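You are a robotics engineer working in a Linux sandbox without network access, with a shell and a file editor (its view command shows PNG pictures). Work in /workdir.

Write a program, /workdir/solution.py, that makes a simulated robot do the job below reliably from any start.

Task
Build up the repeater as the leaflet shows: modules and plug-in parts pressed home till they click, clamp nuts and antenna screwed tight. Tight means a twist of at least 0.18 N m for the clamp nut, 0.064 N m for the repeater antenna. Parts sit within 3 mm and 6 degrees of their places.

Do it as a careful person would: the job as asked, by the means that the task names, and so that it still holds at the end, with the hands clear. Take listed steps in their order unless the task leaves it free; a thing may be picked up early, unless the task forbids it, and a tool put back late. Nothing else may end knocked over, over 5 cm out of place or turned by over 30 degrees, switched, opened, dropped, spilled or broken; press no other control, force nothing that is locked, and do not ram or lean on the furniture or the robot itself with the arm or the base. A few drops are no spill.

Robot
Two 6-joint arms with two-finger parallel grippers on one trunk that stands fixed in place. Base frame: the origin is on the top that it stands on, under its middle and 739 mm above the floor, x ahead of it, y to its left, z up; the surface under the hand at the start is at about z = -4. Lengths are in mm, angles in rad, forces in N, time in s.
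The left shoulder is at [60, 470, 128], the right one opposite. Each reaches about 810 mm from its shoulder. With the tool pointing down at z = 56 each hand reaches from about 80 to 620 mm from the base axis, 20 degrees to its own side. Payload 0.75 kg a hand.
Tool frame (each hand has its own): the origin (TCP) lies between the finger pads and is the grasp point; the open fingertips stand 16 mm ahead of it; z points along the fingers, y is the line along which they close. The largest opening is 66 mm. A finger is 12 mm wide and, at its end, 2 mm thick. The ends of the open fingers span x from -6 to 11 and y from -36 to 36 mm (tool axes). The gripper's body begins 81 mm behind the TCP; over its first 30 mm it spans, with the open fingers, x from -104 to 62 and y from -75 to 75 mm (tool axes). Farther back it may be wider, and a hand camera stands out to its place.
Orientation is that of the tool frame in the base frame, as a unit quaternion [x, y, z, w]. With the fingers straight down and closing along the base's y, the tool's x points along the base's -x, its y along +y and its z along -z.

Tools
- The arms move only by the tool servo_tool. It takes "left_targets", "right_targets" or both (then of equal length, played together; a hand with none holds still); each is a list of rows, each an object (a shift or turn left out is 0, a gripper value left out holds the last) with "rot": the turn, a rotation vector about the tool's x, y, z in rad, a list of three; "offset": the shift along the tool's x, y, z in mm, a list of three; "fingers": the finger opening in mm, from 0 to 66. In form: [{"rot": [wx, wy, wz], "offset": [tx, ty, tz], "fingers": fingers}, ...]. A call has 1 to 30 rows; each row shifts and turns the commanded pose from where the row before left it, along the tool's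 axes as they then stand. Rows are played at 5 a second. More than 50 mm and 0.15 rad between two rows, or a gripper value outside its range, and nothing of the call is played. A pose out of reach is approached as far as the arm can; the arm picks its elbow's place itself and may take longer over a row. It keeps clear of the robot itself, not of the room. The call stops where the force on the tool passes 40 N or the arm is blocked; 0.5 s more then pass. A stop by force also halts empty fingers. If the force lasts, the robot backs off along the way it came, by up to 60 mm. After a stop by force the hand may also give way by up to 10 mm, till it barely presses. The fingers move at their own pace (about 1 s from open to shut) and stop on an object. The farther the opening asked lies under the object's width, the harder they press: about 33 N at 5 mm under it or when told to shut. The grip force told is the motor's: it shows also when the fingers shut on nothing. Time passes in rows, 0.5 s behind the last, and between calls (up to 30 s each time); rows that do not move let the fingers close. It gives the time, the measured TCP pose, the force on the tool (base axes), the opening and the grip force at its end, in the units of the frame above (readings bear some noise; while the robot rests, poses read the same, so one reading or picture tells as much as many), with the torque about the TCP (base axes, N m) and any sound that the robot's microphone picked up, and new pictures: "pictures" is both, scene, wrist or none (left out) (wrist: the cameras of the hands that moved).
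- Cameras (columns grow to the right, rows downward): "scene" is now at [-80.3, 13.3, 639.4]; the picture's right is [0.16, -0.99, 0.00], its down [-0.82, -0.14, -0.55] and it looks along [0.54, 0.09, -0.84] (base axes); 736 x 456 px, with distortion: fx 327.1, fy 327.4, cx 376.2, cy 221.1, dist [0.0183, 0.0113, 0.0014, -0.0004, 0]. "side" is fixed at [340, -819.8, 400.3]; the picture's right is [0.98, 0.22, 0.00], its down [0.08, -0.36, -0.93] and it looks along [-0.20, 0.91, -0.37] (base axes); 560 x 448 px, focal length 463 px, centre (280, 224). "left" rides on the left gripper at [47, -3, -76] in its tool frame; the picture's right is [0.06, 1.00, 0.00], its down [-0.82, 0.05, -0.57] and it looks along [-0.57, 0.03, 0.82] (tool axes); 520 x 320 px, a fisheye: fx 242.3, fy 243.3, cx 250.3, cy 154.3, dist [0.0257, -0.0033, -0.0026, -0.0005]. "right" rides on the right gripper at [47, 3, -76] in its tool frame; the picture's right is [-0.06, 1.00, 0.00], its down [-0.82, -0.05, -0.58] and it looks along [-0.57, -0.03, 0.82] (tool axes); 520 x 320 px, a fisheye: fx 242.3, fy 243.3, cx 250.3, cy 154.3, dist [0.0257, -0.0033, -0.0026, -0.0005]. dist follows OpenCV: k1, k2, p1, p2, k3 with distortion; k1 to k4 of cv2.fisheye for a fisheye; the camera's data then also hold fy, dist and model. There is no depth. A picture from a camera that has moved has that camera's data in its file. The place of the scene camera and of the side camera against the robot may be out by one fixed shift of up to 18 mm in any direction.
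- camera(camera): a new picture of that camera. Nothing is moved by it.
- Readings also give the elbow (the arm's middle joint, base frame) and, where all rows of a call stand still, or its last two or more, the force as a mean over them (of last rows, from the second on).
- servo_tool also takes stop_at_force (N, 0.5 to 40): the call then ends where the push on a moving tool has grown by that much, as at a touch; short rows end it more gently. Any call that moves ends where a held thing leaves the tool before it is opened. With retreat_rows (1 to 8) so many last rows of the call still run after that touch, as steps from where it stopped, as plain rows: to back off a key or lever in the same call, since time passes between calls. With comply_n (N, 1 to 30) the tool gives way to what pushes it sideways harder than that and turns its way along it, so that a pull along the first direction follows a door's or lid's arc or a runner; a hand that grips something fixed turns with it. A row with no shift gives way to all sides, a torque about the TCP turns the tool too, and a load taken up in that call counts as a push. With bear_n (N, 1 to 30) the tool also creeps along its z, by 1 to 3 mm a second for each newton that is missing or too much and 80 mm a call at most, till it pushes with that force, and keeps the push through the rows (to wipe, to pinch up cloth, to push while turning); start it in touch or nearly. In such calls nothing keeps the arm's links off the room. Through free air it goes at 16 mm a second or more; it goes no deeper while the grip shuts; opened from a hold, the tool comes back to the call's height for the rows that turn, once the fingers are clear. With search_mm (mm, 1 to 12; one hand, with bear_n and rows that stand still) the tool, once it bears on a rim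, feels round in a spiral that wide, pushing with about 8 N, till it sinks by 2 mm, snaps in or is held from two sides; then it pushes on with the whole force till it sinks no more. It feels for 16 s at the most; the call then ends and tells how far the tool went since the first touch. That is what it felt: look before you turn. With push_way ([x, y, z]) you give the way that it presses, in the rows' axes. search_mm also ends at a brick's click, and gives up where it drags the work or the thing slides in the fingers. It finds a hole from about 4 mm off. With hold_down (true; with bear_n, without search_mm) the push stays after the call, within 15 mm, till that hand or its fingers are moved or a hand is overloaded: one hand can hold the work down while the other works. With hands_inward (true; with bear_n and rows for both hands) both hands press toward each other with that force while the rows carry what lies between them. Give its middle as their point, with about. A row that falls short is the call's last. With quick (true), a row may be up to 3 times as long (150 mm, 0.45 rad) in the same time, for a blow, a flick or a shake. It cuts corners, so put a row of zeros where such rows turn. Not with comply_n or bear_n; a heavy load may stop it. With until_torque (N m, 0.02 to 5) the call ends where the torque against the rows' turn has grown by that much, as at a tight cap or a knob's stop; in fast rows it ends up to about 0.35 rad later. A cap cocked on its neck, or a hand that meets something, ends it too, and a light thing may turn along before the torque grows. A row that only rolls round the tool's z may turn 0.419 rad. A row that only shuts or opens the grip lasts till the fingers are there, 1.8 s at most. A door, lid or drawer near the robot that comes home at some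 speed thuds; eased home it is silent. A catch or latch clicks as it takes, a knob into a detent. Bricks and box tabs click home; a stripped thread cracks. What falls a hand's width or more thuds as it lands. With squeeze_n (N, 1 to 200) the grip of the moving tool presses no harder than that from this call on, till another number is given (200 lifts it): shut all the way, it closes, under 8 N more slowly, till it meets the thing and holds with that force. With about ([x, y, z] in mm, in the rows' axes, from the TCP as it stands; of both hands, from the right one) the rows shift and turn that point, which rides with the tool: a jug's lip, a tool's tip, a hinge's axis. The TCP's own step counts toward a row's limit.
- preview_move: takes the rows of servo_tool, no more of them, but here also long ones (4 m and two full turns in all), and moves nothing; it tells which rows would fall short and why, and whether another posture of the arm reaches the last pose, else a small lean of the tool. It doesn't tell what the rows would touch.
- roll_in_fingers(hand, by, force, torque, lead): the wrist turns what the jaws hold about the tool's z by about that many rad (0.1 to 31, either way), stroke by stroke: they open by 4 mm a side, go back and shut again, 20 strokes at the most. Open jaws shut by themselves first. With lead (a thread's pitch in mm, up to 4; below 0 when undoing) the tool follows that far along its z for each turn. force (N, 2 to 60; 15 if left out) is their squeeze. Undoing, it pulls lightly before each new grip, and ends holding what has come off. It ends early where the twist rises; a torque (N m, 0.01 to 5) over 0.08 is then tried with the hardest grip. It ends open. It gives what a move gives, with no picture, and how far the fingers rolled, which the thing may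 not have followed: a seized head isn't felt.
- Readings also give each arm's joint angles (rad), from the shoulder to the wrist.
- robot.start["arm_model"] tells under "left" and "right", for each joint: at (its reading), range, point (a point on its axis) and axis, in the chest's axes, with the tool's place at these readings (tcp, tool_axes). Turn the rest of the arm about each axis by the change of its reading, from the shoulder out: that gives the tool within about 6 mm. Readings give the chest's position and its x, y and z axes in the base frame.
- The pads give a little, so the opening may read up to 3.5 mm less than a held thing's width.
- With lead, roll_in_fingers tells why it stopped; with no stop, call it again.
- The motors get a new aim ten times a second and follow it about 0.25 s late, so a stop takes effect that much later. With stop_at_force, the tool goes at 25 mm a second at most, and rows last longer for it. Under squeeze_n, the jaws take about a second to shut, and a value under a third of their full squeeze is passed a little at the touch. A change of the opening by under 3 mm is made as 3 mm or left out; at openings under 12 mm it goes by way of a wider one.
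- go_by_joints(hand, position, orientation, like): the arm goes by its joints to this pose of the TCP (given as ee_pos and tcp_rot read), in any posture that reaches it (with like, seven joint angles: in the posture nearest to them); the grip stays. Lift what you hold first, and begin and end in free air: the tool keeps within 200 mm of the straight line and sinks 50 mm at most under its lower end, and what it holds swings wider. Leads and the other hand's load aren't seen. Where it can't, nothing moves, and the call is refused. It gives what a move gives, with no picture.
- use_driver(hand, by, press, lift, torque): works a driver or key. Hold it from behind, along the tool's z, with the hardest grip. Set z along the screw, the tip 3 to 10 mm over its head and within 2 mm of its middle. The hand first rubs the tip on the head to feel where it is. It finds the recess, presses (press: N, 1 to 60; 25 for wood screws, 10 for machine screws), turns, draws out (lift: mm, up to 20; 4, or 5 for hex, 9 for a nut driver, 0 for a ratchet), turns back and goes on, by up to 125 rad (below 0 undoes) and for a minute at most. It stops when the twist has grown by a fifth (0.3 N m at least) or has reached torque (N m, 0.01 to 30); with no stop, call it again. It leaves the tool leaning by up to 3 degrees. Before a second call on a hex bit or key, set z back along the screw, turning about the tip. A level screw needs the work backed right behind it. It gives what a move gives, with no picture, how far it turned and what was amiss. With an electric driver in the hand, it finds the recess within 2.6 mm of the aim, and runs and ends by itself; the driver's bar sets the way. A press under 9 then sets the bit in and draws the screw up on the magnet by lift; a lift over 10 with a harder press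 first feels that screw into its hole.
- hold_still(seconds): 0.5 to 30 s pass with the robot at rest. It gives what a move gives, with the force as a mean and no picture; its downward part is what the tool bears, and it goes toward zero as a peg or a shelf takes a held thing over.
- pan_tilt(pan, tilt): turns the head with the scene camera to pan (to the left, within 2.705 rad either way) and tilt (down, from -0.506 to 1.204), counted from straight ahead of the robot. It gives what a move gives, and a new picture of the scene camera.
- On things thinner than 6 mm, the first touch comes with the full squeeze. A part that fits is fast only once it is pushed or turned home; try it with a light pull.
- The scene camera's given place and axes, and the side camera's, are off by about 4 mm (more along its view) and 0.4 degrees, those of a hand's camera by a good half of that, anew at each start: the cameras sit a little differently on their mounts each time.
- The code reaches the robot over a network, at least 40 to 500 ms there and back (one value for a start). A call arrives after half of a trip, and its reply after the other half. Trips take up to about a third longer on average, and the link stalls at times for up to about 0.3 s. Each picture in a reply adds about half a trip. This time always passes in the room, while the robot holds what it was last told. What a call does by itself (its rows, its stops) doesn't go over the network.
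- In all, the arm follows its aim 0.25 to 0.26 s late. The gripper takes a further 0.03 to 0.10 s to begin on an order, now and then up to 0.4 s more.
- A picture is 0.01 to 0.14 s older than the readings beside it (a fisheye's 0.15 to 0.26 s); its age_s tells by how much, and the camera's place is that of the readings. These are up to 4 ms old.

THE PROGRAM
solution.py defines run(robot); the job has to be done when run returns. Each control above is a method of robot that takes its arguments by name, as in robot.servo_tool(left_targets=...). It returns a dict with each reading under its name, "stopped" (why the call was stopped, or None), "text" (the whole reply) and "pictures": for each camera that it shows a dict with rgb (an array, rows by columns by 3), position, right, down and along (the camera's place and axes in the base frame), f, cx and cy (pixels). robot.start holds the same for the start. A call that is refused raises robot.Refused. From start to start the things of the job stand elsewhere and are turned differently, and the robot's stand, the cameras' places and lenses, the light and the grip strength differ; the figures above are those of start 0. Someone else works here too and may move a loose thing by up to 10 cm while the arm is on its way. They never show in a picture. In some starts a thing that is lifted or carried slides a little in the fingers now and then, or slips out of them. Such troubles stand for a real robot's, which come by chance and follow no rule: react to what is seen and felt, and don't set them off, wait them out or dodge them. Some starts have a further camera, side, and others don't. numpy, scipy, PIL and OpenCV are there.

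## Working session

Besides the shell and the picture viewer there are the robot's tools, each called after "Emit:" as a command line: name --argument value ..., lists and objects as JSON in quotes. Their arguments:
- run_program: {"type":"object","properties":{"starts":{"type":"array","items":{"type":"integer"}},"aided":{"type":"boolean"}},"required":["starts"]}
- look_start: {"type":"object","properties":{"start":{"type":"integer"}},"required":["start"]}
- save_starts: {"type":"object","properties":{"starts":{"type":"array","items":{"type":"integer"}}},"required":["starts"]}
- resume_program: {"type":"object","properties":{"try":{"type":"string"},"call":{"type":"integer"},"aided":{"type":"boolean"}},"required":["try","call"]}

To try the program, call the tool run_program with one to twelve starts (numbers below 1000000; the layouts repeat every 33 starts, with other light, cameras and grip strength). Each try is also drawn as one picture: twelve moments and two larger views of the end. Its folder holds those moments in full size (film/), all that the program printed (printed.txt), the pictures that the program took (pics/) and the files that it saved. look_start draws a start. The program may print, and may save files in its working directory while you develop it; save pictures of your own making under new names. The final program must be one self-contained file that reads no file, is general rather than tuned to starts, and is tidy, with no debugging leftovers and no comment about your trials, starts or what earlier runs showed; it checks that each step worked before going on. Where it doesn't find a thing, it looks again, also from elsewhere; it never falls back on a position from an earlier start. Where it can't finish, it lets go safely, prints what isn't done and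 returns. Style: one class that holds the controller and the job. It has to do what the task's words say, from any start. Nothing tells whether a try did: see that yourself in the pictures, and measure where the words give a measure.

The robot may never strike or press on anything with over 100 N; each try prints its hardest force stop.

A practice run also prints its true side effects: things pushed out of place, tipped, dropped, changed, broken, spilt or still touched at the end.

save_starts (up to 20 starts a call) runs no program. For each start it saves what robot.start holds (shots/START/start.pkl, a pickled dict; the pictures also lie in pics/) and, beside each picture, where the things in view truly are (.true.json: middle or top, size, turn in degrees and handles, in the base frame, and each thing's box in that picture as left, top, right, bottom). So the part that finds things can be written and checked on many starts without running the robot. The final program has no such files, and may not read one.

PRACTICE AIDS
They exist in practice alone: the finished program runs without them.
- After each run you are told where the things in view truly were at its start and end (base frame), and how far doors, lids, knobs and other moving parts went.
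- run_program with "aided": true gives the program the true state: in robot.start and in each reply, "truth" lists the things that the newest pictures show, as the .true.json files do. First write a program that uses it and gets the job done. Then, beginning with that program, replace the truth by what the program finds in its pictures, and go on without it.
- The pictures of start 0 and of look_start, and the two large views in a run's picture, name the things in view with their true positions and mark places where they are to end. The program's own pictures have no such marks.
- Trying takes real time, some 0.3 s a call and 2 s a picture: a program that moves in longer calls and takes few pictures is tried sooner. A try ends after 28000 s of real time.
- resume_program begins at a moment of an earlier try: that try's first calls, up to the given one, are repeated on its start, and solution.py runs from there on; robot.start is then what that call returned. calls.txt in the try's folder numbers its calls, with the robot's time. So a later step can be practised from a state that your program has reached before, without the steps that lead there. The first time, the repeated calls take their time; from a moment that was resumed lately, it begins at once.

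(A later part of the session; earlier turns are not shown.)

```bash
cd /workdir && cat src/p6_class.py src/p7_plan.py
```

```text
# ---------------------------------------------------------------- the job

# What the pictures calibrate: the joints' zeros, the cameras' mounts and the places of bench, chassis and tray.
ZEROS = {"left": slice(0, 6), "right": slice(6, 12)}
MOUNTS = {"left": slice(12, 18), "right": slice(18, 24)}
BENCH_PLACE, CHASSIS_PLACE, TRAY_PLACE = slice(24, 28), slice(28, 31), slice(31, 34)
FIRST_DOUBT = np.r_[[0.012, 0.012, 0.012, 0.035, 0.035, 0.035] * 2, [2, 2, 2, 0.004, 0.004, 0.004] * 2,
                    12, 12, 6, 0.04, 7, 7, 0.03, 0.1, 0.1, 0.001]
DRIFT = np.r_[[0.0003] * 12, [0.03, 0.03, 0.03, 0.0001, 0.0001, 0.0001] * 2,
              0.02, 0.02, 0.02, 0, 0.15, 0.15, 0.001, 0.1, 0.1, 0.0005]
SHOVE = np.array([12, 12, 0.06])
OPEN, PICK_GAPE, SEAT_GAPE = 66.0, 12.0, 3.0
REGRASP, ATTEMPTS = 4.0, 8
LEVER = np.array([1, 1, 1, 150, 150, 150])
TORQUES, PITCH, STROKE = {"nut": 0.18, "antenna": 0.064}, 1.0, 5.3
# Points of the bench that each hand looks at in a survey, and its bearing in degrees.
OUTLOOKS = {"right": [(330, -150, 0), (150, 30, 180), (300, 160, 120), (390, 240, 40), (420, 10, 90)],
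            "left": [(60, -150, 0), (20, 80, 180), (-60, 0, -90), (-150, -140, -90), (-280, 80, -60), (-450, 0, 0)]}


class RepeaterJob:
    """Drives the robot and builds the repeater."""

    def __init__(self, robot):
        self.robot, self.reading = robot, robot.start
        self.state, self.doubt = np.zeros(len(FIRST_DOUBT)), np.diag(FIRST_DOUBT ** 2)
        self.aims = dict.fromkeys(HANDS)
        self.senses = {hand: np.zeros(6) for hand in HANDS}
        self.push, self.clicked, self.jolted = 0.0, False, set()
        self.goals, self.mounts, self.dice = {}, {}, np.random.default_rng(0)
        self.parts, self.pads = kit(), []
        self.held = self.grip = self.busy = None
        self.grips, self.shares = [], []

    # ------------------------------------------------------------ where things are

    def read_pose(self, hand):
        return pose_of(self.reading[f"{hand}_ee_pos"], Rotation.from_quat(self.reading[f"{hand}_tcp_rot"]).as_matrix())

    def joints(self, hand):
        return joints_for(hand, self.read_pose(hand)) + self.state[ZEROS[hand]]

    def tool(self, hand):
        return tool_at(hand, self.joints(hand))

    def opening(self, hand):
        return self.reading[f"{hand}_grip_width"]

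    def bench(self, state=None):
        x, y, z, yaw = (self.state if state is None else state)[BENCH_PLACE]
        return shift(x, y, z) @ turn("z", yaw)

    def chassis(self, state=None):
        x, y, yaw = (self.state if state is None else state)[CHASSIS_PLACE]
        return self.bench(state) @ shift(x, y) @ turn("z", yaw)

    def tray(self, state=None):
        x, y, yaw = (self.state if state is None else state)[TRAY_PLACE]
        return self.bench(state) @ shift(*TRAY_AT + (x, y, 0)) @ turn("z", yaw) @ shift(*-TRAY_AT)

    def bodies(self, without=None):
        """Everything that stands in the way, as (model, pose) pairs."""
        bench = self.bench()
        fixed = [(TABLE, bench), (TRAY, self.tray()), (ROOM, bench), (OTHER_KIT, bench), (CHASSIS, self.chassis()),
                 (LEAFLET, bench @ LEAFLET_AT), (STAND, np.eye(4)), *ARM_BASES, *self.pads]
        return fixed + [(part.model, part.pose) for part in self.parts
                        if part.pose is not None and part is not without and part is not self.held]

    def hiders(self, without=None):
        """What may hide things from a camera, as (model, pose) pairs."""
        return [(CHASSIS, self.chassis()), (TRAY, self.tray()), (TABLE, shift(z=-3) @ self.bench()),
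                *((shape, shift(z=-3) @ pose) for shape, pose in self.pads)] + [
            (part.model, part.pose) for part in self.parts if part.pose is not None and part is not without]

    def own_room(self, hand, joints, width):
        """How much nearer to the arm's base the robot, which goes by its readings, would let the hand come."""
        tools = tool_at(hand, joints - self.state[ZEROS[hand]])
        return clearance(balls_at(tools, np.r_[HAND_BALLS, finger_balls(width)]), ARM_BASES, 40.0) - 10

    def room_at(self, hand, joints, width, bodies):
        """How much room the arm has at each of these joint angles; less than none where it would pick another posture."""
        _, fore, tool = arm_frames(hand, joints)
        balls = [balls_at(tool, np.r_[HAND_BALLS, finger_balls(width)]), balls_at(fore, FOREARM_BALLS)]
        if self.held:
            balls.append(balls_at(tool @ self.grip, self.held.balls))
        room = np.minimum(clearance(np.concatenate(balls, -2), bodies), self.own_room(hand, joints, width))
        return np.where(abs(joints_for(hand, tool) - joints).max(-1) < 0.01, room, -99)

    # ------------------------------------------------------------ moving

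    def play(self, hand, path, fingers=None, push=0.0, **options):
        """Moves along true joint angles, one row each, and ends pushing down with about this force."""
        if self.aims[hand] is None:
            self.take_aim(hand)
        rows = []
        for goal, self.push in zip(path, np.linspace(self.push, push, len(path) + 1)[1:]):
            self.senses[hand] = np.clip(self.senses[hand] + (goal - self.goals[hand]) / 0.0007, -1, 1)
            self.goals[hand] = goal
            for pose in between(self.aims[hand], self.aim_for(hand, goal), 49, 0.148):
                step = step_of(inverse(self.aims[hand]) @ pose)
                if norm(step[:3]) < 0.6 and norm(step[3:]) < 0.006:
                    rows.append({})
                else:
                    rows.append({"offset": step[:3].tolist(), "rot": step[3:].tolist()})
                    self.aims[hand] = pose
        if fingers is not None:
            rows[0]["fingers"] = float(fingers)
        chunks = np.array_split(rows, (len(rows) + 29) // 30)
        for chunk in chunks:
            extra = options if chunk is chunks[-1] else {**options, "pictures": "none"}
            self.command("servo_tool", **{f"{hand}_targets": list(chunk)}, **extra)
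            if self.reading["stopped"]:
                raise RuntimeError(self.reading["stopped"])
            if "out of reach" in self.reading["text"]:
                self.jolted.add(hand)
                if norm(self.lag(hand) * LEVER) > 10 + push:
                    self.take_aim(hand)
                    raise RuntimeError("out of reach")

    def command(self, control, **arguments):
        """Calls a control and keeps its reply. After a stop the commanded poses are the measured ones."""
        self.reading = getattr(self.robot, control)(**arguments)
        self.clicked |= any("heard" in line and ("snap" in line or "click" in line)
                            for line in self.reading["text"].splitlines())
        if self.reading["stopped"]:
            self.push, self.jolted = 0.0, set(HANDS)
            for hand in HANDS:
                self.aims[hand], self.goals[hand] = self.read_pose(hand), self.joints(hand)

    def aim_for(self, hand, goal):
        """The pose to command so that the joints, with their sag and friction, come to the goal."""
        sag = sag_of(hand, goal, self.push)
        trail = (FRICTION + FRICTION_SHARE * abs(sag)) * self.senses[hand]
        return tool_at(hand, goal - self.state[ZEROS[hand]] - sag + trail)

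    def take_aim(self, hand):
        """Sets the commanded pose, from which rows count, to a known one."""
        self.goals[hand], self.senses[hand] = self.joints(hand), np.zeros(6)
        aim = self.aims[hand] = self.aim_for(hand, self.goals[hand])
        self.jolted.discard(hand)
        self.command("go_by_joints", hand=hand, position=aim[:3, 3].tolist(), like=list(self.reading[f"{hand}_joint angles"]),
                     orientation=Rotation.from_matrix(aim[:3, :3]).as_quat().tolist())

    def lag(self, hand):
        """The step from the tool's goal to where it is."""
        return difference(self.tool(hand), tool_at(hand, self.goals[hand]))

    def trim(self, hand):
        """Learns from where a move through free air ended."""
        lag = self.lag(hand)
        self.aims[hand] = nudged(self.aims[hand], lag * np.clip(norm(lag * LEVER) / 7, 0.3, 0.9))
        if norm(lag * LEVER) > 9:
            self.jolted.add(hand)

    def settle(self, hand):
        """Brings the tool nearer to its goal, from a little above it, if it has come to rest off it."""
        goal = tool_at(hand, self.goals[hand])
        for _ in range(2):
            if 2.5 < norm(self.lag(hand)[:3]) < 10:
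                self.glide(hand, shift(z=8 + max(self.lag(hand)[2], 0)) @ goal, 2, 2)
                self.trim(hand)
                self.glide(hand, goal, 1.5, 2)
        if norm(self.lag(hand)[:3]) > 5:
            raise RuntimeError("the fingers are blocked")

    def route(self, hand, goal):
        """The shortest free path of joint angles to the goal, by way of some postures around the straight one."""
        if joint_room(goal) < -0.1:
            raise RuntimeError("out of reach")
        ends, bodies, width = np.array([self.joints(hand), goal]), self.bodies(), self.opening(hand)
        tools = tool_at(hand, ends)
        ends = joints_for(hand, tools)
        rooms = self.room_at(hand, ends, width, bodies)

        def free(start, end):
            dense = np.linspace(start, end, 2 * len(joint_path(start, end)) + 1)
            away = norm(tool_at(hand, dense)[:, None, :3, 3] - tools[:, :3, 3])
            return (self.room_at(hand, dense, width, bodies) >= np.minimum((rooms - 1.5 + 0.15 * away).min(1), 15)).all()

        scatter = self.dice.random((3, 150, 6))
        near = ends[0] + scatter[0] * (goal - ends[0]) + scatter[1] - 0.5 + scatter[2, :, :1] * (0, -0.7, 0, 0, 0, 0)
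        near = np.vstack([joints_for(hand, shift(z=z) @ tools) for z in (40, 90, 160)] + [PARKED, near])
        near = np.clip(near, JOINTS_LOW, JOINTS_HIGH)
        stops = np.r_[ends, near[self.room_at(hand, near, width, bodies) > 8]]
        lengths, tested = rows_for(stops[:, None] - stops) + 3, set()
        for _ in range(400):
            before, way = csgraph.dijkstra(lengths, indices=1, return_predecessors=True)[1], [0]
            if before[0] < 0:
                break
            while way[-1] != 1:
                way.append(before[way[-1]])
            legs = list(zip(way, way[1:]))
            blocked = [(a, b) for a, b in legs if (a, b) not in tested and not free(stops[a], stops[b])]
            if not blocked:
                return np.vstack([[*joint_path(stops[a], stops[b]), stops[b]] for a, b in legs])
            tested.update(legs)
            for a, b in blocked:
                lengths[a, b] = lengths[b, a] = 0
        raise RuntimeError("no free way for the arm")

    def travel(self, hand, goal, **options):
        """Takes a hand to these joint angles, after the other one has made room."""
        if self.busy != hand:
            self.park()
        self.busy = hand
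        if hand in self.jolted:
            self.take_aim(hand)
        self.play(hand, [*self.route(hand, goal), goal], **options)
        self.trim(hand)

    def glide(self, hand, pose, stride=12, rests=0, **options):
        """Moves the tool straight to a pose, by the stride in each row."""
        path = joints_for(hand, between(tool_at(hand, self.goals[hand]), pose, stride))
        if joint_room(path).min() < -0.1:
            raise RuntimeError("out of reach")
        self.play(hand, [*path] + [path[-1]] * rests, **options)

    def relax(self, hand, push=0.0, goal=None, **options):
        """Lets the arm rest without strain where it is, or at joint angles nearby."""
        self.goals[hand], self.senses[hand] = self.joints(hand) if goal is None else goal, np.zeros(6)
        self.play(hand, [self.goals[hand]] * 2, push=push, **options)

    def fingers(self, hand, width, **options):
        self.command("servo_tool", **{f"{hand}_targets": [{"fingers": float(width)}, {}]}, **options)

    # ------------------------------------------------------------ seeing

    def camera_of(self, view, state, jitter=np.zeros(6)):
        """The true pose of a view's camera by a calibration."""
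        if view.hand is None:
            return nudged(view.given, jitter)
        tool = tool_at(view.hand, view.joints + state[ZEROS[view.hand]] + jitter)
        return tool @ nudged(self.mounts[view.hand], state[MOUNTS[view.hand]])

    def last_view(self, camera):
        """The view of the last reply, with the robot's own parts marked as not clear."""
        view = make_view(self.reading["pictures"][camera])
        view.hand, view.given = camera if camera in HANDS else None, view.pose
        if view.hand:
            view.joints = joints_for(camera, self.read_pose(camera))
            view.pose = self.camera_of(view, self.state)
            if self.held:
                self.held.pose = self.tool(camera) @ self.grip
            corners = place(inverse(view.pose) @ self.tool(camera), finger_corners(self.opening(camera), FINGER[:, 0]))
            cover(view, np.concatenate([corners[:, 1:], corners[:, :-1]], 2).reshape(-1, 8, 3), 3)
        return view

    def register(self, view, tries=3):
        """Finds the view's true pose by the chassis and the tray, and learns from it."""
        size = len(self.state)
        self.doubt = self.doubt + np.diag(DRIFT ** 2)
        jitter = (0.0008 + 0.08 * stretch(view.joints), 0.0008) if view.hand else (7, 0.007)
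        root = np.diag(np.r_[np.zeros(size), np.repeat(jitter, 3)])
        root[:size, :size] = np.linalg.cholesky(self.doubt)
        hiders = self.hiders()
        modules = [(part, self.hiders(part)) for part in self.parts if part.seated and part.kind == "module"]

        def sights_at(x):
            state = self.state + x[:size]
            camera, chassis = self.camera_of(view, state, x[size:]), self.chassis(state)
            return [sight_of(view, CHASSIS, chassis, camera, hiders[1:]),
                    sight_of(view, TRAY, self.tray(state), camera, hiders[:1] + hiders[2:]),
                    *(sight_of(view, part.model, chassis @ part.seat, camera, others) for part, others in modules)]

        result = fit(sights_at, root, tries)
        for own, sights in ((CHASSIS_PLACE, np.arange(len(modules) + 2) != 1), (TRAY_PLACE, [1])):
            if view.hand and result.found[sights].sum() < 0.5 * result.sought[sights].sum() - 5:
                shoved = fit(sights_at, np.c_[root, np.eye(len(root))[:, own] * SHOVE], tries)
                result = shoved if shoved.share > result.share + 0.1 else result
        good = result.share > 0.55 and result.found.sum() > 40
        if good:
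            self.state, self.doubt = self.state + result.x[:size], result.cov[:size, :size]
            view.pose = self.camera_of(view, self.state, result.x[size:])
            for part in self.parts:
                part.pose = self.chassis() @ part.seat if part.seated else part.pose
        return good

    def find_mounts(self):
        """Finds where each hand's camera sits by the fingers in its first picture."""
        for hand in HANDS:
            view = make_view(self.reading["pictures"][hand])
            self.mounts[hand] = inverse(self.read_pose(hand)) @ view.pose
            fingers, own = fingers_model(self.opening(hand)), MOUNTS[hand]
            result, mount = max(((fit(lambda x: [sight_of(view, fingers, np.eye(4), nudged(mount, x))], FIRST_DOUBT[own], 4), mount)
                                 for mount in self.mounts[hand] @ shift(z=np.arange(-9, 13, 3))),
                                key=lambda pair: pair[0].share - 0.004 * pair[0].strain ** 2)
            if result.share > 0.6:
                self.mounts[hand], self.state[own], self.doubt[own, own] = mount, result.x, result.cov

    def find_bench(self, view):
        """Finds the dark chassis beside the light tray."""
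        x, y = np.meshgrid(np.arange(-160, 441, 4), np.arange(-120, 121, 4))
        pattern = np.float32((abs(x - TRAY_AT[0]) < 120) & (abs(y - TRAY_AT[1]) < 105)) - 0.4 * ((abs(x) < 135) & (abs(y) < 75))
        xs, ys, guesses = np.arange(-700, 900, 4), np.arange(0, 760, 4), []
        for yaw in np.arange(-120, -59, 3) * DEG:
            frame = shift(z=20) @ turn("z", yaw)
            scores = cv2.matchTemplate(plan_of(view, frame, xs, ys)[0].mean(2), np.float32(pattern), cv2.TM_CCOEFF_NORMED)
            guesses += [(scores[j, i], *place(frame, at(xs[i] + 160, ys[j] + 120, -25)), yaw)
                        for j, i in np.argwhere(scores == ndimage.maximum_filter(scores, 15))]
        for _, *self.state[BENCH_PLACE] in sorted(guesses, reverse=True)[:25]:
            if self.register(view, 6):
                return True
        self.state[BENCH_PLACE] = 0
        return False

    def park(self):
        """Takes the arms out of the way."""
        for hand in HANDS:
            if hand not in self.goals:
                start = self.joints(hand)
                raised = start - (0, 0.2, 0, 0, 0, 0)
                self.play(hand, np.r_[joint_path(start, raised), joint_path(raised, PARKED)], fingers=OPEN)
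        if self.busy:
            self.travel(self.busy, PARKED, fingers=OPEN)
            self.busy = None

    def look_at(self, hands, point, distance, side=EZ, bearing=None, without=None):
        """Takes a picture of a point, from as near to the given side as an arm can; None if none can."""
        yaw, pitch, roll, farther = (a.ravel() for a in np.meshgrid(
            np.arange(0, 360, 20) * DEG, np.arange(-72, 49, 12) * DEG, (-0.4, 0, 0.4), (0, 40, 90)))
        gaze, reach = at(-np.sin(20 * DEG), 0, np.cos(20 * DEG)), distance + farther
        poses = shift(*point) @ turn("z", yaw) @ turn("y", np.pi - pitch) @ turn("x", roll)
        sides = -poses[:, :3, :3] @ gaze
        poses = poses @ shift(*-(HAND_CAMERA + np.outer(reach, gaze)).T)
        cost = 8 * norm(sides - unit(side)) + abs(roll) + 0.04 * farther + (0 if bearing is None else abs(wrap(yaw - bearing)))
        options, bodies = [], self.bodies()
        for hand in hands:
            joints = joints_for(hand, poses)
            costs = (cost + 0.3 * abs(joints - self.joints(hand)).sum(1) + 12 * stretch(joints)
                     + 0.01 * norm(point - SHOULDERS[hand]))
            order = [k for k in np.argsort(costs) if joint_room(joints[k]) > 0]
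            for batch in np.array_split(order, len(order) // 60 + 1) if order else ():
                rays = point + sides[batch, None] * np.linspace(15, reach[batch], 20).T[..., None]
                good = batch[(self.room_at(hand, joints[batch], OPEN, bodies) > 18)
                             & (clearance(np.concatenate([rays, 0 * rays[..., :1]], -1), self.bodies(without)) > 2)]
                if len(good):
                    options.append((costs[good[0]], hand, joints[good[0]]))
                    break
        if not options:
            return None
        _, hand, joints = min(options)
        self.travel(hand, joints, fingers=OPEN, pictures="wrist")
        view = self.last_view(hand)
        self.register(view)
        return view

    # ------------------------------------------------------------ planning

    def grasp_costs(self, part, poses, usable, gape):
        """By pose, hand and grasp: how awkward it is to hold the part there; infinite where it can't be."""
        grasps, bodies = part.grasps, self.bodies(part)
        costs = np.full((len(poses), len(HANDS), len(usable)), np.inf)
        pairs = np.argwhere(usable & (poses[:, 2, :3] @ grasps.poses[:, :3, 2].T < -0.3))
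        for batch in np.array_split(pairs, len(pairs) // 1500 + 1):
            for side, hand in enumerate(HANDS):
                tools = poses[batch[:, 0]] @ grasps.poses[batch[:, 1]]
                joints = joints_for(hand, np.array([tools, tools @ shift(z=-STANDOFF), shift(z=part.lift) @ tools]))
                slack = np.where(abs(joints - joints[0]).max((0, 2)) < 0.7, joint_room(joints).min(0), -1)
                some = np.flatnonzero(slack > 0)
                _, fore, tool = arm_frames(hand, joints[:2, some])
                room = clearance(np.concatenate([balls_at(tool, HAND_BALLS), balls_at(fore, FOREARM_BALLS)], 2), bodies).min(0)
                some, room = some[room > 3], room[room > 3]
                widths, gaps = grasps.widths[batch[some, 1]], np.zeros(len(some))
                for width in np.unique(widths):
                    opening, alike = min(width + gape, OPEN), some[widths == width]
                    balls = np.vstack([finger_balls(opening)]
                                      + [finger_balls(opening)[::3] - (0, 0, back, 0) for back in (20, STANDOFF)])
                    gaps[widths == width] = np.minimum(clearance(balls_at(tools[alike], balls), bodies, 4.0),
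                                                       self.own_room(hand, joints[:, alike], opening).min(0))
                cost = (0.06 * np.maximum(15 - room, 0) + 0.25 * (4 - gaps) + 4 * np.maximum(0.25 - slack[some], 0)
                        + (1 + tools[some, 2, 2]) + 12 * stretch(joints[:, some]).max(0))
                costs[batch[some, 0], side, batch[some, 1]] = np.where(gaps > 0.3, cost, np.inf)
        return costs

    def free_spots(self, part):
        """Points on the table, well apart, with room for the part and the fingers."""
        x, y = np.meshgrid(np.arange(-360, 481, 20), np.arange(-260, 141, 20))
        feet = place(self.bench(), np.c_[x.ravel(), y.ravel(), 0 * x.ravel()])
        balls = np.c_[feet + 5 * EZ, np.full(len(feet), min(norm(part.size[[0, 2]]) / 2, 45))]
        room = clearance(balls[:, None], self.bodies(part)[1:], 70.0)
        reach = np.array([abs(norm(feet - shoulder) - 440) for shoulder in SHOULDERS.values()])
        merit = np.where(room > 18, room - 0.2 * reach.min(0) - 0.05 * reach.max(0), -np.inf)
        spots = []
        while len(spots) < 14 and np.isfinite(merit.max()):
            spots.append(feet[merit.argmax()])
            merit[norm(feet - spots[-1]) < 75] = -np.inf
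        return spots

    def stops_for(self, part, rests):
        """Poses in which the part can be set down on the table in one of these ways."""
        stops = np.array([shift(*spot) @ turn("z", yaw * DEG) @ rest
                          for spot in self.free_spots(part) for yaw in range(0, 360, 30) for rest in rests]).reshape(-1, 4, 4)
        return stops[clearance(balls_at(stops, part.balls), self.bodies(part)[1:]) > 15]

    def plan(self, part, aside=False):
        """The first move of the easiest way to the part's seat: a hand, a grasp and where to set it down, if at all.

        With aside the way has to lead over the table. None if there is no way.
        """
        grasps = part.grasps
        starts, seats = part.pose @ part.twins, self.chassis() @ part.seat @ part.twins
        first = self.grasp_costs(part, starts, np.ones(len(grasps.costs), bool), PICK_GAPE)
        if not np.isfinite(first).any():
            return None
        last = self.grasp_costs(part, shift(z=part.proud) @ seats, grasps.final, SEAT_GAPE)
        take, seat = first.min(0) + grasps.costs, last.min(0) + grasps.views
        onward, stops = seat, None
        for breadth in (30, 150):
            if (take + onward).min() < (5 + 2 * REGRASP if breadth > 30 else 5 * (not aside)):
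                break
            usable = np.zeros(len(grasps.costs), bool)
            for costs in (*take, *(seat + grasps.costs)):
                ranked = np.argsort(costs)[:np.isfinite(costs).sum()]
                usable[ranked[:breadth // 2]] = usable[ranked[::len(ranked) // breadth + 1]] = True
            usable[grasps.costs == 0] |= breadth > 30
            stops = self.stops_for(part, part.rests)
            middle = self.grasp_costs(part, stops, usable, PICK_GAPE)
            for _ in range(3):
                via = middle + (middle + grasps.costs + onward).min((1, 2), keepdims=True) + REGRASP
                onward = np.minimum(seat, via.min(0, initial=np.inf))
        total = take + (via.min(0, initial=np.inf) if aside else onward)
        if not np.isfinite(total.min()):
            return None
        side, grasp = np.unravel_index(total.argmin(), total.shape)
        part.pose = starts[first[:, side, grasp].argmin()]
        direct = onward[side, grasp] == seat[side, grasp] and not aside
        return Record(hand=HANDS[side], index=grasp, grasp=grasps.poses[grasp], width=grasps.widths[grasp], cost=total.min(),
                      twin=part.twins[last[:, side, grasp].argmin() * direct],
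                      stop=None if direct else stops[via[:, side, grasp].argmin()])

    def plan_touch(self, part, pose, point, way=0 * EX, width=0.0):
        """A hand and a tool pose that put the fingertips, a width apart, on a point of the part's top, and can go on by a way."""
        yaw, lean = (a.ravel() * DEG for a in np.meshgrid(range(0, 360, 15), range(-60, 61, 6)))
        edge = np.clip(lean / 0.3, -1, 1) * (4.85 if way.any() else 0)
        poses = shift(*point) @ shift(z=(4.85 - abs(edge)) * abs(np.sin(lean))) @ turn("z", heading(pose[:2, 0]) + yaw)
        poses = poses @ turn("y", np.pi + lean) @ shift(edge) @ shift(*-FINGER_TIP)
        others, costs = self.bodies(part), []
        for hand in HANDS:
            joints = joints_for(hand, np.array([poses, shift(*way) @ poses, shift(z=30) @ poses, shift(*way + 30 * EZ) @ poses]))
            slack = np.where(abs(joints - joints[0]).max((0, 2)) < 1, joint_room(joints).min(0), -1)
            room = np.minimum(self.room_at(hand, joints[0], width, others + [(part.model, shift(z=-3) @ pose)]),
                              self.room_at(hand, joints[1], width, others))
            cost = (3 * abs(lean) + 6 * np.maximum(0.3 - slack, 0) + np.maximum(2.5 - room, 0) + 0.6 * (hand != self.busy)
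                    + 0.1 * abs(joints[0] - self.joints(hand)).sum(1) + 12 * stretch(joints[:2]).max(0))
            costs.append(np.where((slack > 0) & (room > 0), cost, np.inf))
        side, best = np.unravel_index(np.argmin(costs), (len(HANDS), len(poses)))
        return Record(hand=HANDS[side], pose=poses[best], way=way, width=width) if np.isfinite(costs[side][best]) else None

    def plan_drag(self, part):
        """A touch that drags the part along a free, straight way to where more grasps reach it."""
        yaws, lengths = np.arange(0, 360, 20) * DEG + heading(self.bench()[:2, 0]), np.arange(0, 121, 5)
        ways = lengths[:, None, None] * turn("z", yaws)[:, :3, 0]
        poses = shift(*np.moveaxis(ways, -1, 0)) @ part.pose
        room = clearance(balls_at(shift(z=4) @ poses, part.balls), self.bodies(part), 1.0)
        ends = (np.minimum.accumulate(room) > room[0] - 1.5) & (lengths[:, None] % 30 == 0) & (lengths[:, None] > 0)
        ends[ends] = [not unsound(part, pose, self.hiders(part)) for pose in poses[ends]]
        costs = self.grasp_costs(part, (poses[ends][:, None] @ part.twins).reshape(-1, 4, 4), part.grasps.costs < 0.4, PICK_GAPE)
        counts = np.isfinite(costs).sum((1, 2)).reshape(-1, len(part.twins)).sum(1)
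        spare = clearance(balls_at(poses[ends], part.balls), self.bodies(part)[1:], 40.0)
        body, longest = part.model.boxes[0], part.pose[:3, part.size.argmax()] * part.size.max()
        points = place(part.pose, part.middle if part.kind == "antenna" else body.mean(0)) + np.outer((0, -0.2, 0.2), longest)
        width = 5.0 * (min((body[1] - body[0])[abs(part.pose[2, :3]) < 0.8]) > 17)
        for way in ways[ends][np.argsort(norm(ways[ends]) / 300 - spare / 100 - counts / counts.max(initial=1))][:8]:
            for point in on_top(points - 2 * unit(way), [(part.model, part.pose)]):
                touch = self.plan_touch(part, part.pose, point, way, width) if np.isfinite(point[2]) else None
                if touch:
                    return touch
        raise RuntimeError("the fingers can't get at it")
```

```bash
cd /workdir && cat src/p3_vision.py
```

```text
# ---------------------------------------------------------------- pictures

PAINTS = {
    "red": (128, 42, 36), "blue": (45, 67, 124), "green": (42, 87, 47), "yellow": (176, 142, 33),
    "orange": (174, 80, 36), "purple": (79, 49, 112), "teal": (42, 113, 112), "pink": (185, 93, 120),
    "brown": (76, 50, 37), "beige": (182, 164, 123), "gold": (176, 150, 102),
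    "light": None, "dark": None, "any": None, "warm": None,
}
PAINT_NAMES = list(PAINTS)


def make_view(picture):
    """A picture with its lens and the camera's pose as the robot reads it."""
    left, _, right = np.linalg.svd(np.stack([picture[k] for k in ("right", "down", "along")], 1))
    rgb, fisheye = np.asarray(picture["rgb"], np.float32), picture.get("model") == "fisheye"
    v, u = np.indices(rgb.shape[:2])
    return balanced(Record(
        rgb=rgb, pose=pose_of(picture["position"], left @ right),
        focal=np.array([picture["f"], picture.get("fy", picture["f"])]), centre=np.array([picture["cx"], picture["cy"]]),
        dist=np.array(picture.get("dist", np.zeros(5)), float), fisheye=fisheye, slopes={}, leniency=0.3,
        clear=np.hypot(u - picture["cx"], v - picture["cy"]) * fisheye < 1.09 * picture["f"]))


def balanced(view):
    """Takes the colour cast out of a view, by the grey things on the bench."""
    pixels = np.argwhere(view.clear[::6, ::6])[:, ::-1] * 6
    colours = view.rgb[pixels[:, 1], pixels[:, 0]]
    colours = colours[(rays_of(view, pixels)[:, 2] < -0.5) & (abs(chroma(colours)) < 0.11)
                      & (colours.min(1) > 65) & (colours.max(1) < 250)]
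    cast = np.median(colours / colours.mean(1, keepdims=True), 0) if len(colours) > 40 else 1
    view.rgb = cv2.GaussianBlur(view.rgb / cast, (0, 0), 0.7)
    return view


def project(view, points):
    """Pixels of points that are given in the camera's frame."""
    x, y, z = np.moveaxis(points, -1, 0)
    k = view.dist
    if view.fisheye:
        r = np.hypot(x, y) + 1e-9
        angle = np.minimum(np.arctan2(r, z), 1.6)
        a2 = angle * angle
        gain = angle * (1 + a2 * (k[0] + a2 * (k[1] + a2 * (k[2] + a2 * k[3])))) / r
        u, v = x * gain, y * gain
    else:
        x, y = x / np.maximum(z, 1), y / np.maximum(z, 1)
        r2 = np.minimum(x * x + y * y, 3.5)
        gain = 1 + r2 * (k[0] + r2 * (k[1] + r2 * k[4]))
        u = x * gain + 2 * k[2] * x * y + k[3] * (r2 + 2 * x * x)
        v = y * gain + k[2] * (r2 + 2 * y * y) + 2 * k[3] * x * y
    return np.stack([u, v], -1) * view.focal + view.centre


def pixels_of(view, points):
    return project(view, place(inverse(view.pose), points))


def rays_of(view, pixels):
    """Directions in the base frame along which pixels look."""
    matrix = np.array([[view.focal[0], 0, view.centre[0]], [0, view.focal[1], view.centre[1]], [0, 0, 1]])
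    undistort = cv2.fisheye.undistortPoints if view.fisheye else cv2.undistortPoints
    flat = undistort(np.asarray(pixels, float).reshape(-1, 1, 2), matrix, view.dist).reshape(-1, 2)
    return unit(np.c_[flat, np.ones(len(flat))] @ view.pose[:3, :3].T)


def lookup(image, pixels):
    """Values of the nearest pixels; zero outside the image."""
    u, v = np.rint(pixels[..., 0]).astype(int), np.rint(pixels[..., 1]).astype(int)
    inside = (u >= 2) & (v >= 2) & (u < image.shape[1] - 2) & (v < image.shape[0] - 2)
    return image[v * inside, u * inside] * inside


def sample(image, pixels):
    return cv2.remap(image, pixels.astype(np.float32), None, cv2.INTER_LINEAR, borderMode=cv2.BORDER_REPLICATE)


def chroma(rgb):
    """Hue and saturation as a complex number that shading leaves alone."""
    r, g, b = np.moveaxis(np.asarray(rgb, np.float32), -1, 0)
    return (r - (g + b) / 2 + 0.866j * (g - b)) / (r + g + b + 25)


def likeness(rgb, paint):
    """Is about one higher on the paint than beside it."""
    if paint == "warm":
        return 2 * (chroma(rgb) / chroma(PAINTS["beige"])).real
    if PAINTS[paint] is None:
        return np.log(rgb.mean(-1) + 12) * (-3 if paint == "dark" else 3)
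    ratio = chroma(rgb) / chroma(PAINTS[paint])
    return np.clip(1.3 * (ratio.real - 2 * np.maximum(abs(ratio.imag) - 0.1, 0)), 0, 1.2)


# ---------------------------------------------------------------- models

def strokes(start, end, front, back, paint, radius=0.0, spacing=2.5):
    """Samples of an edge that shows while its front face is seen and its back face is not."""
    start, end = np.array(start, float), np.array(end, float)
    length = np.linalg.norm(end - start)
    count = int(np.clip(round(length / spacing), 1, 16))
    points = start + np.outer((np.arange(count) + 0.8) / (count + 0.6), end - start)
    rest = np.r_[unit(end - start), front, back, radius, length / count, PAINT_NAMES.index(paint), 1]
    return np.c_[points, np.tile(rest, (count, 1))]


def model(*pieces):
    """Edges to fit, boxes that fill space and those that may screen the edges, of one or more pieces together."""
    edges = []
    for piece in pieces:
        others = [box for other in pieces if other is not piece and piece.boxes for box in other.boxes]
        points, others = piece.edges[:, None, :3], np.reshape(others, (-1, 2, 3))
        edges.append(piece.edges[~((points > others[:, 0] - 0.2) & (points < others[:, 1] + 0.2)).all(2).any(1)])
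    boxes = [box for piece in pieces for box in piece.boxes]
    return Record(edges=np.vstack(edges), boxes=boxes, screens=boxes * (len(pieces) > 1),
                  radius=norm(np.abs(boxes).max(1)).max() + 2)


def weighted(piece, weight):
    """The piece, with edges that count more or less than others."""
    piece.edges[:, 15] = weight
    return piece


def mark(corners, paint):
    """A flat patch; its corners run anticlockwise as it is seen."""
    corners = np.array(corners, float)
    normal = unit(np.cross(corners[1] - corners[0], corners[2] - corners[1]))
    return Record(boxes=[], edges=np.vstack(
        [strokes(a, b, normal, -normal, paint, spacing=2) for a, b in zip(corners, np.roll(corners, -1, 0))]))


def oblong(middle, width, height, paint, across=EX, up=EY):
    return mark([middle + i * width / 2 * across + j * height / 2 * up
                 for i, j in ((-1, -1), (1, -1), (1, 1), (-1, 1))], paint)


def disc(middle, diameter, paint, up=EY):
    count = int(np.clip(diameter * 1.5, 10, 24))
    angles = np.arange(count)[:, None] * 2 * np.pi / count
    return mark(middle + diameter / 2 / np.cos(np.pi / count) * (np.cos(angles) * EX + np.sin(angles) * up), paint)


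def solid(low, high):
    return Record(edges=np.zeros((0, 16)), boxes=[np.array([low, high], float)])


def block(width, depth, foot, top, paint, rounding=0.0, x=0.0, y=0.0):
    """A box with rounded edges."""
    middle, half = np.array([x, y, (foot + top) / 2]), np.array([width, depth, top - foot]) / 2
    edges = []
    for front, back in itertools.permutations([EX, EY, EZ, -EX, -EY, -EZ], 2):
        along = np.cross(front, back)
        if along.any():
            centre, reach = middle + (front + back) * (half - rounding), along * (half - rounding)
            edges.append(strokes(centre - reach, centre + reach, front, back, paint, rounding))
    return Record(edges=np.vstack(edges), boxes=[np.array([middle - half, middle + half])])


def rod(diameters, levels, paint, x=0.0, y=0.0):
    """An upright round body with these diameters at these levels."""
    diameters, centres = np.broadcast_to(diameters, len(levels)), np.array([(x, y, z) for z in levels], float)
    edges = [np.vstack([strokes(*centres[ends], 0 * EX, 0 * EX, paint, spacing=2) for ends in ([0, -1], [-1, 0])])]
    edges[0][:, 12] = np.interp(edges[0][:, 2], levels, diameters) / 2
    for end, facing in ((-1, 1), (0, -1)):
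        near = disc(centres[end], diameters[end], paint, facing * EY).edges
        near[:, 9:12] = unit(near[:, :3] - centres[end])
        far = np.c_[near[:, :3], -near[:, 3:6], near[:, 9:12], near[:, 6:9], near[:, 12:]]
        edges += [near, far]
    halves = np.outer(diameters[1:] + diameters[:-1], EX + EY) / 4
    return Record(edges=np.vstack(edges), boxes=list(np.stack([centres[:-1] - halves, centres[1:] + halves], 1)[::-1]))


def hidden(eye, points, boxes, margin, inside):
    """Which points have a box, grown by the margin, between them and the eye, or else lie inside one if that counts."""
    way = 1 / (eye - points + 1e-9).T
    result = np.zeros(len(points), bool)
    for low, high in boxes:
        near, far = (low - margin - points).T * way, (high + margin - points).T * way
        enter, leave = np.maximum.reduce(list(np.minimum(near, far))), np.minimum.reduce(list(np.maximum(near, far)))
        result |= (enter < leave) & ((leave if inside else enter) > 0) & (enter < 1)
    return result


def unhidden(eye, points, hiders):
    """Which points the eye sees past the (model, pose) hiders."""
    seen = np.ones(len(points), bool)
    if not len(points):
        return seen
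    middle = points.mean(0)
    way, breadth = eye - middle, norm(points - middle).max()
    for shape, pose in hiders:
        offset = pose[:3, 3] - middle
        if norm(offset - way * np.clip(offset @ way / (way @ way), 0, 1)) < breadth + shape.radius:
            into = inverse(pose)
            seen &= ~hidden(place(into, eye), place(into, points), shape.boxes, 1.0, True)
    return seen


def outline(sight):
    """The edge samples of a model that a view shows, and how they move with the model."""
    view, edges = sight.view, sight.model.edges
    pose = inverse(sight.camera) @ sight.pose
    eye = inverse(pose)[:3, 3]
    gaze = unit(edges[:, :3] - eye)
    front, back = dot(gaze, edges[:, 6:9]), dot(gaze, edges[:, 9:12])
    flat = dot(edges[:, 6:9], edges[:, 9:12]) < -0.9
    shown = (front <= np.where(flat, -0.2, 0)) & (back >= 0)
    edges, gaze = edges[shown], gaze[shown]
    outward = unit(np.cross(gaze, edges[:, 3:6]))
    own = edges[:, :3] + outward * edges[:, 12:13]
    points = place(pose, own)
    pixels = project(view, points)
    keep = lookup(view.clear, pixels) & ~hidden(eye, own, sight.model.screens, 0.15, False)
    whole = edges[keep, 13].sum()
    keep[keep] = unhidden(sight.camera[:3, 3], place(sight.pose, own[keep]), sight.hiders)
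    edges, points, pixels = edges[keep], points[keep], pixels[keep]
    flow = np.stack([project(view, points + 0.01 * axis) - pixels for axis in np.eye(3)], -1) / 0.01
    tangent = np.einsum("nij,nj->ni", flow, edges[:, 3:6] @ pose[:3, :3].T)
    flow = np.concatenate([flow, np.cross((points - pose[:3, 3])[:, None], flow)], -1)
    return Record(pixels=pixels, normals=unit(np.c_[-tangent[:, 1], tangent[:, 0]]), flow=flow,
                  weights=np.minimum(norm(tangent) * edges[:, 13] / 4, 1) * edges[:, 15],
                  paints=edges[:, 14].astype(int), unhidden=edges[:, 13].sum() / (whole + 1e-9))


def find_edges(view, line, reach):
    """How far along its normal each sample's edge lies in the picture, and how clear it is."""
    span = int(np.ceil(reach.max())) + 4
    steps = np.arange(-span, span + 0.1, 0.5)
    colours = sample(view.rgb, line.pixels[:, None] + line.normals[:, None] * steps[:, None])
    fall = np.zeros(colours.shape[:2])
    for index in np.unique(line.paints):
        level = likeness(colours[line.paints == index], PAINT_NAMES[index])
        drop = level[:, :-6] - level[:, 6:]
        fall[line.paints == index, 3:-3] = abs(drop) if PAINT_NAMES[index] == "any" else drop
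    change = norm(np.log((colours[:, :-6] + 12) / (colours[:, 6:] + 12)))
    fall[:, 3:-3] = np.maximum(fall[:, 3:-3], view.leniency * np.tanh(2.5 * change))
    peak = (fall >= np.roll(fall, 1, 1)) & (fall >= np.roll(fall, -1, 1)) & (abs(steps) <= reach[:, None])
    merit = np.where(peak, np.tanh(1.5 * fall) * np.exp(-0.7 * (steps / reach[:, None]) ** 2), 0)
    rows = np.arange(len(merit))
    best = np.clip(merit.argmax(1), 6, len(steps) - 7)
    near = colours[rows[:, None], best[:, None] + np.arange(-6, 7)]
    level = dot(near, (near[:, 3] - near[:, 9])[:, None])
    slope = level[:, :-2] - level[:, 2:]
    top = slope[:, 2:-2].argmax(1) + 2
    before, at, after = (slope[rows, top + k] for k in (-1, 0, 1))
    fine = np.clip(0.5 * (before - after) / np.minimum(before - 2 * at + after, -1e-6), -1, 1)
    clarity = np.clip((fall[rows, best] - 0.12) / 0.35, 0, 1) * (merit[rows, best] > 0)
    return steps[best] + 0.5 * (top - 5 + fine), clarity


def edge_field(view, paint):
    """For each pixel the direction in which the paint ends nearby, as a complex number."""
    if paint not in view.slopes:
        level = cv2.GaussianBlur(likeness(view.rgb, paint).astype(np.float32), (0, 0), 1.3)
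        slope = -(cv2.Sobel(level, -1, 1, 0) + 1j * cv2.Sobel(level, -1, 0, 1))
        view.slopes[paint] = (slope / np.hypot(abs(slope), 0.7) * view.clear).astype(np.complex64)
    return view.slopes[paint]


def agreement(view, line, shifts, skip):
    """How much of an outline lies on edges after each shift of its samples, of which some are skipped."""
    pixels, normals, weights, paints = (a[::skip] for a in (line.pixels, line.normals, line.weights, line.paints))
    score, pixels = np.zeros(len(shifts)), pixels + shifts
    for index in np.unique(paints):
        some = paints == index
        slope = lookup(edge_field(view, PAINT_NAMES[index]), pixels[:, some]) * (normals[some] @ [1, -1j])
        along = abs(slope.real) if PAINT_NAMES[index] == "any" else slope.real
        score += np.maximum(along - abs(slope.imag), 0) @ weights[some] * skip
    return score


def rough_guesses(sights, lines, flows, count):
    """The likeliest parameters, from a grid along the directions that move the picture most."""
    flow = np.concatenate(flows)
    _, sizes, ways = np.linalg.svd(flow.reshape(-1, flow.shape[-1]) / np.sqrt(len(flow)), full_matrices=False)
    wide = min(int((sizes > 1.6).sum()), 4)
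    if not wide:
        return [np.zeros(flow.shape[-1])]
    pitch = max(2.2, (np.prod(5 * sizes[:wide]) / 24000) ** (1 / wide))
    axes = [np.arange(-int(2.6 * size / pitch), int(2.6 * size / pitch) + 1) * pitch for size in sizes[:wide]]
    grid = np.stack(np.meshgrid(*axes), -1).reshape(-1, wide)
    grid = grid[np.linalg.norm(grid / sizes[:wide], axis=1) <= 2.9]
    trials = (grid / sizes[:wide]) @ ways[:wide]
    score, skip = np.zeros(len(trials)), 1 + len(flow) // 170
    for sight, line, flow in zip(sights, lines, flows):
        score += agreement(sight.view, line, np.tensordot(trials, flow[::skip], (1, 2)), skip)
    score = score / (sum(line.weights.sum() for line in lines) + 1e-9) - 0.006 * dot(trials, trials)
    guesses, floor = [], 0.7 * score.max()
    while len(guesses) < count and (not guesses or score.max() > floor):
        best = score.argmax()
        guesses.append(trials[best])
        score[np.linalg.norm(grid - grid[best], axis=1) < 2.5 * pitch] = -np.inf
    return guesses


def sight_of(view, shape, pose, camera=None, hiders=()):
    """A model at a pose as a view should show it; hiders are (model, pose) pairs."""
    return Record(view=view, model=shape, pose=pose, camera=view.pose if camera is None else camera, hiders=hiders)


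def fit(sights_at, spread, tries=3):
    """Finds the parameters for which the sights that sights_at() lists match their pictures.

    The spread tells how far the parameters may be from zero: one deviation for each, or a
    root of their covariance. The share in the result is the part of the edges that was found.
    """
    root = np.diag(spread) if np.ndim(spread) == 1 else np.asarray(spread)
    size = root.shape[1]

    def relative(scaled):
        return [inverse(sight.camera) @ sight.pose for sight in sights_at(root @ scaled)]

    base = relative(np.zeros(size))
    moves = np.stack([[difference(a, b) * 1e3 for a, b in zip(relative(1e-3 * axis), base)]
                      for axis in np.eye(size)], -1)

    def settle(scaled):
        for reach in (6, 4, 3, 2.5, 2.5):
            tolerance = max(0.3 * reach, 0.8)
            stiffness, pull = np.zeros((size, size)), np.zeros(size)
            found, sought = [], []
            for sight, move in zip(sights_at(root @ scaled), moves):
                line = outline(sight)
                sought.append(line.weights.sum())
                if not len(line.pixels):
                    found.append(0.0)
                    continue
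                gaps, clarity = find_edges(sight.view, line, np.full(len(line.pixels), reach))
                slopes = np.einsum("ni,nij->nj", line.normals, line.flow) @ move
                weights = line.weights * clarity / (1 + (gaps / tolerance) ** 2) ** (1 if reach > 3 else 2)
                weights = weights / (0.25 + 0.01 * weights.sum())
                stiffness += slopes.T @ (slopes * weights[:, None])
                pull += slopes.T @ (gaps * weights)
                found.append((line.weights * clarity / (1 + (gaps / 1.2) ** 4)).sum())
            scaled = scaled + np.linalg.solve(stiffness + np.eye(size), pull - scaled)
        found, sought = np.array(found), np.array(sought)
        return Record(x=root @ scaled, cov=root @ np.linalg.inv(stiffness + np.eye(size)) @ root.T,
                      share=found.sum() / (sought.sum() + 1), shares=found / (sought + 1),
                      found=found, sought=sought, strain=np.linalg.norm(scaled))

    sights = sights_at(np.zeros(len(root)))
    lines = [outline(sight) for sight in sights]
    guesses = [np.zeros(size)]
    if tries and sum(len(line.pixels) for line in lines):
        guesses = rough_guesses(sights, lines, [line.flow @ move for line, move in zip(lines, moves)], tries)
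    return max(map(settle, guesses), key=lambda result: result.share - 0.004 * result.strain ** 2)



def plan_of(view, frame, xs, ys):
    """The picture redrawn from above on the frame's xy plane, and where the view has that plane clear."""
    x, y = np.meshgrid(xs, ys)
    points = place(inverse(view.pose) @ frame, np.c_[x.ravel(), y.ravel(), 0 * x.ravel()]).reshape(*x.shape, 3)
    pixels = project(view, points)
    return sample(view.rgb, pixels), lookup(view.clear, pixels) & (points[..., 2] > 0)


def cover(view, hulls, margin):
    """Marks the convex hulls of sets of points, in the camera's frame, as not clear."""
    covered = np.zeros(view.clear.shape, np.uint8)
    for points in hulls:
        cv2.fillConvexPoly(covered, cv2.convexHull(np.rint(project(view, points)).astype(np.int32)), 1)
    view.clear &= cv2.dilate(covered, cv2.getStructuringElement(cv2.MORPH_ELLIPSE, (2 * margin + 1,) * 2)) == 0
    view.slopes.clear()
```

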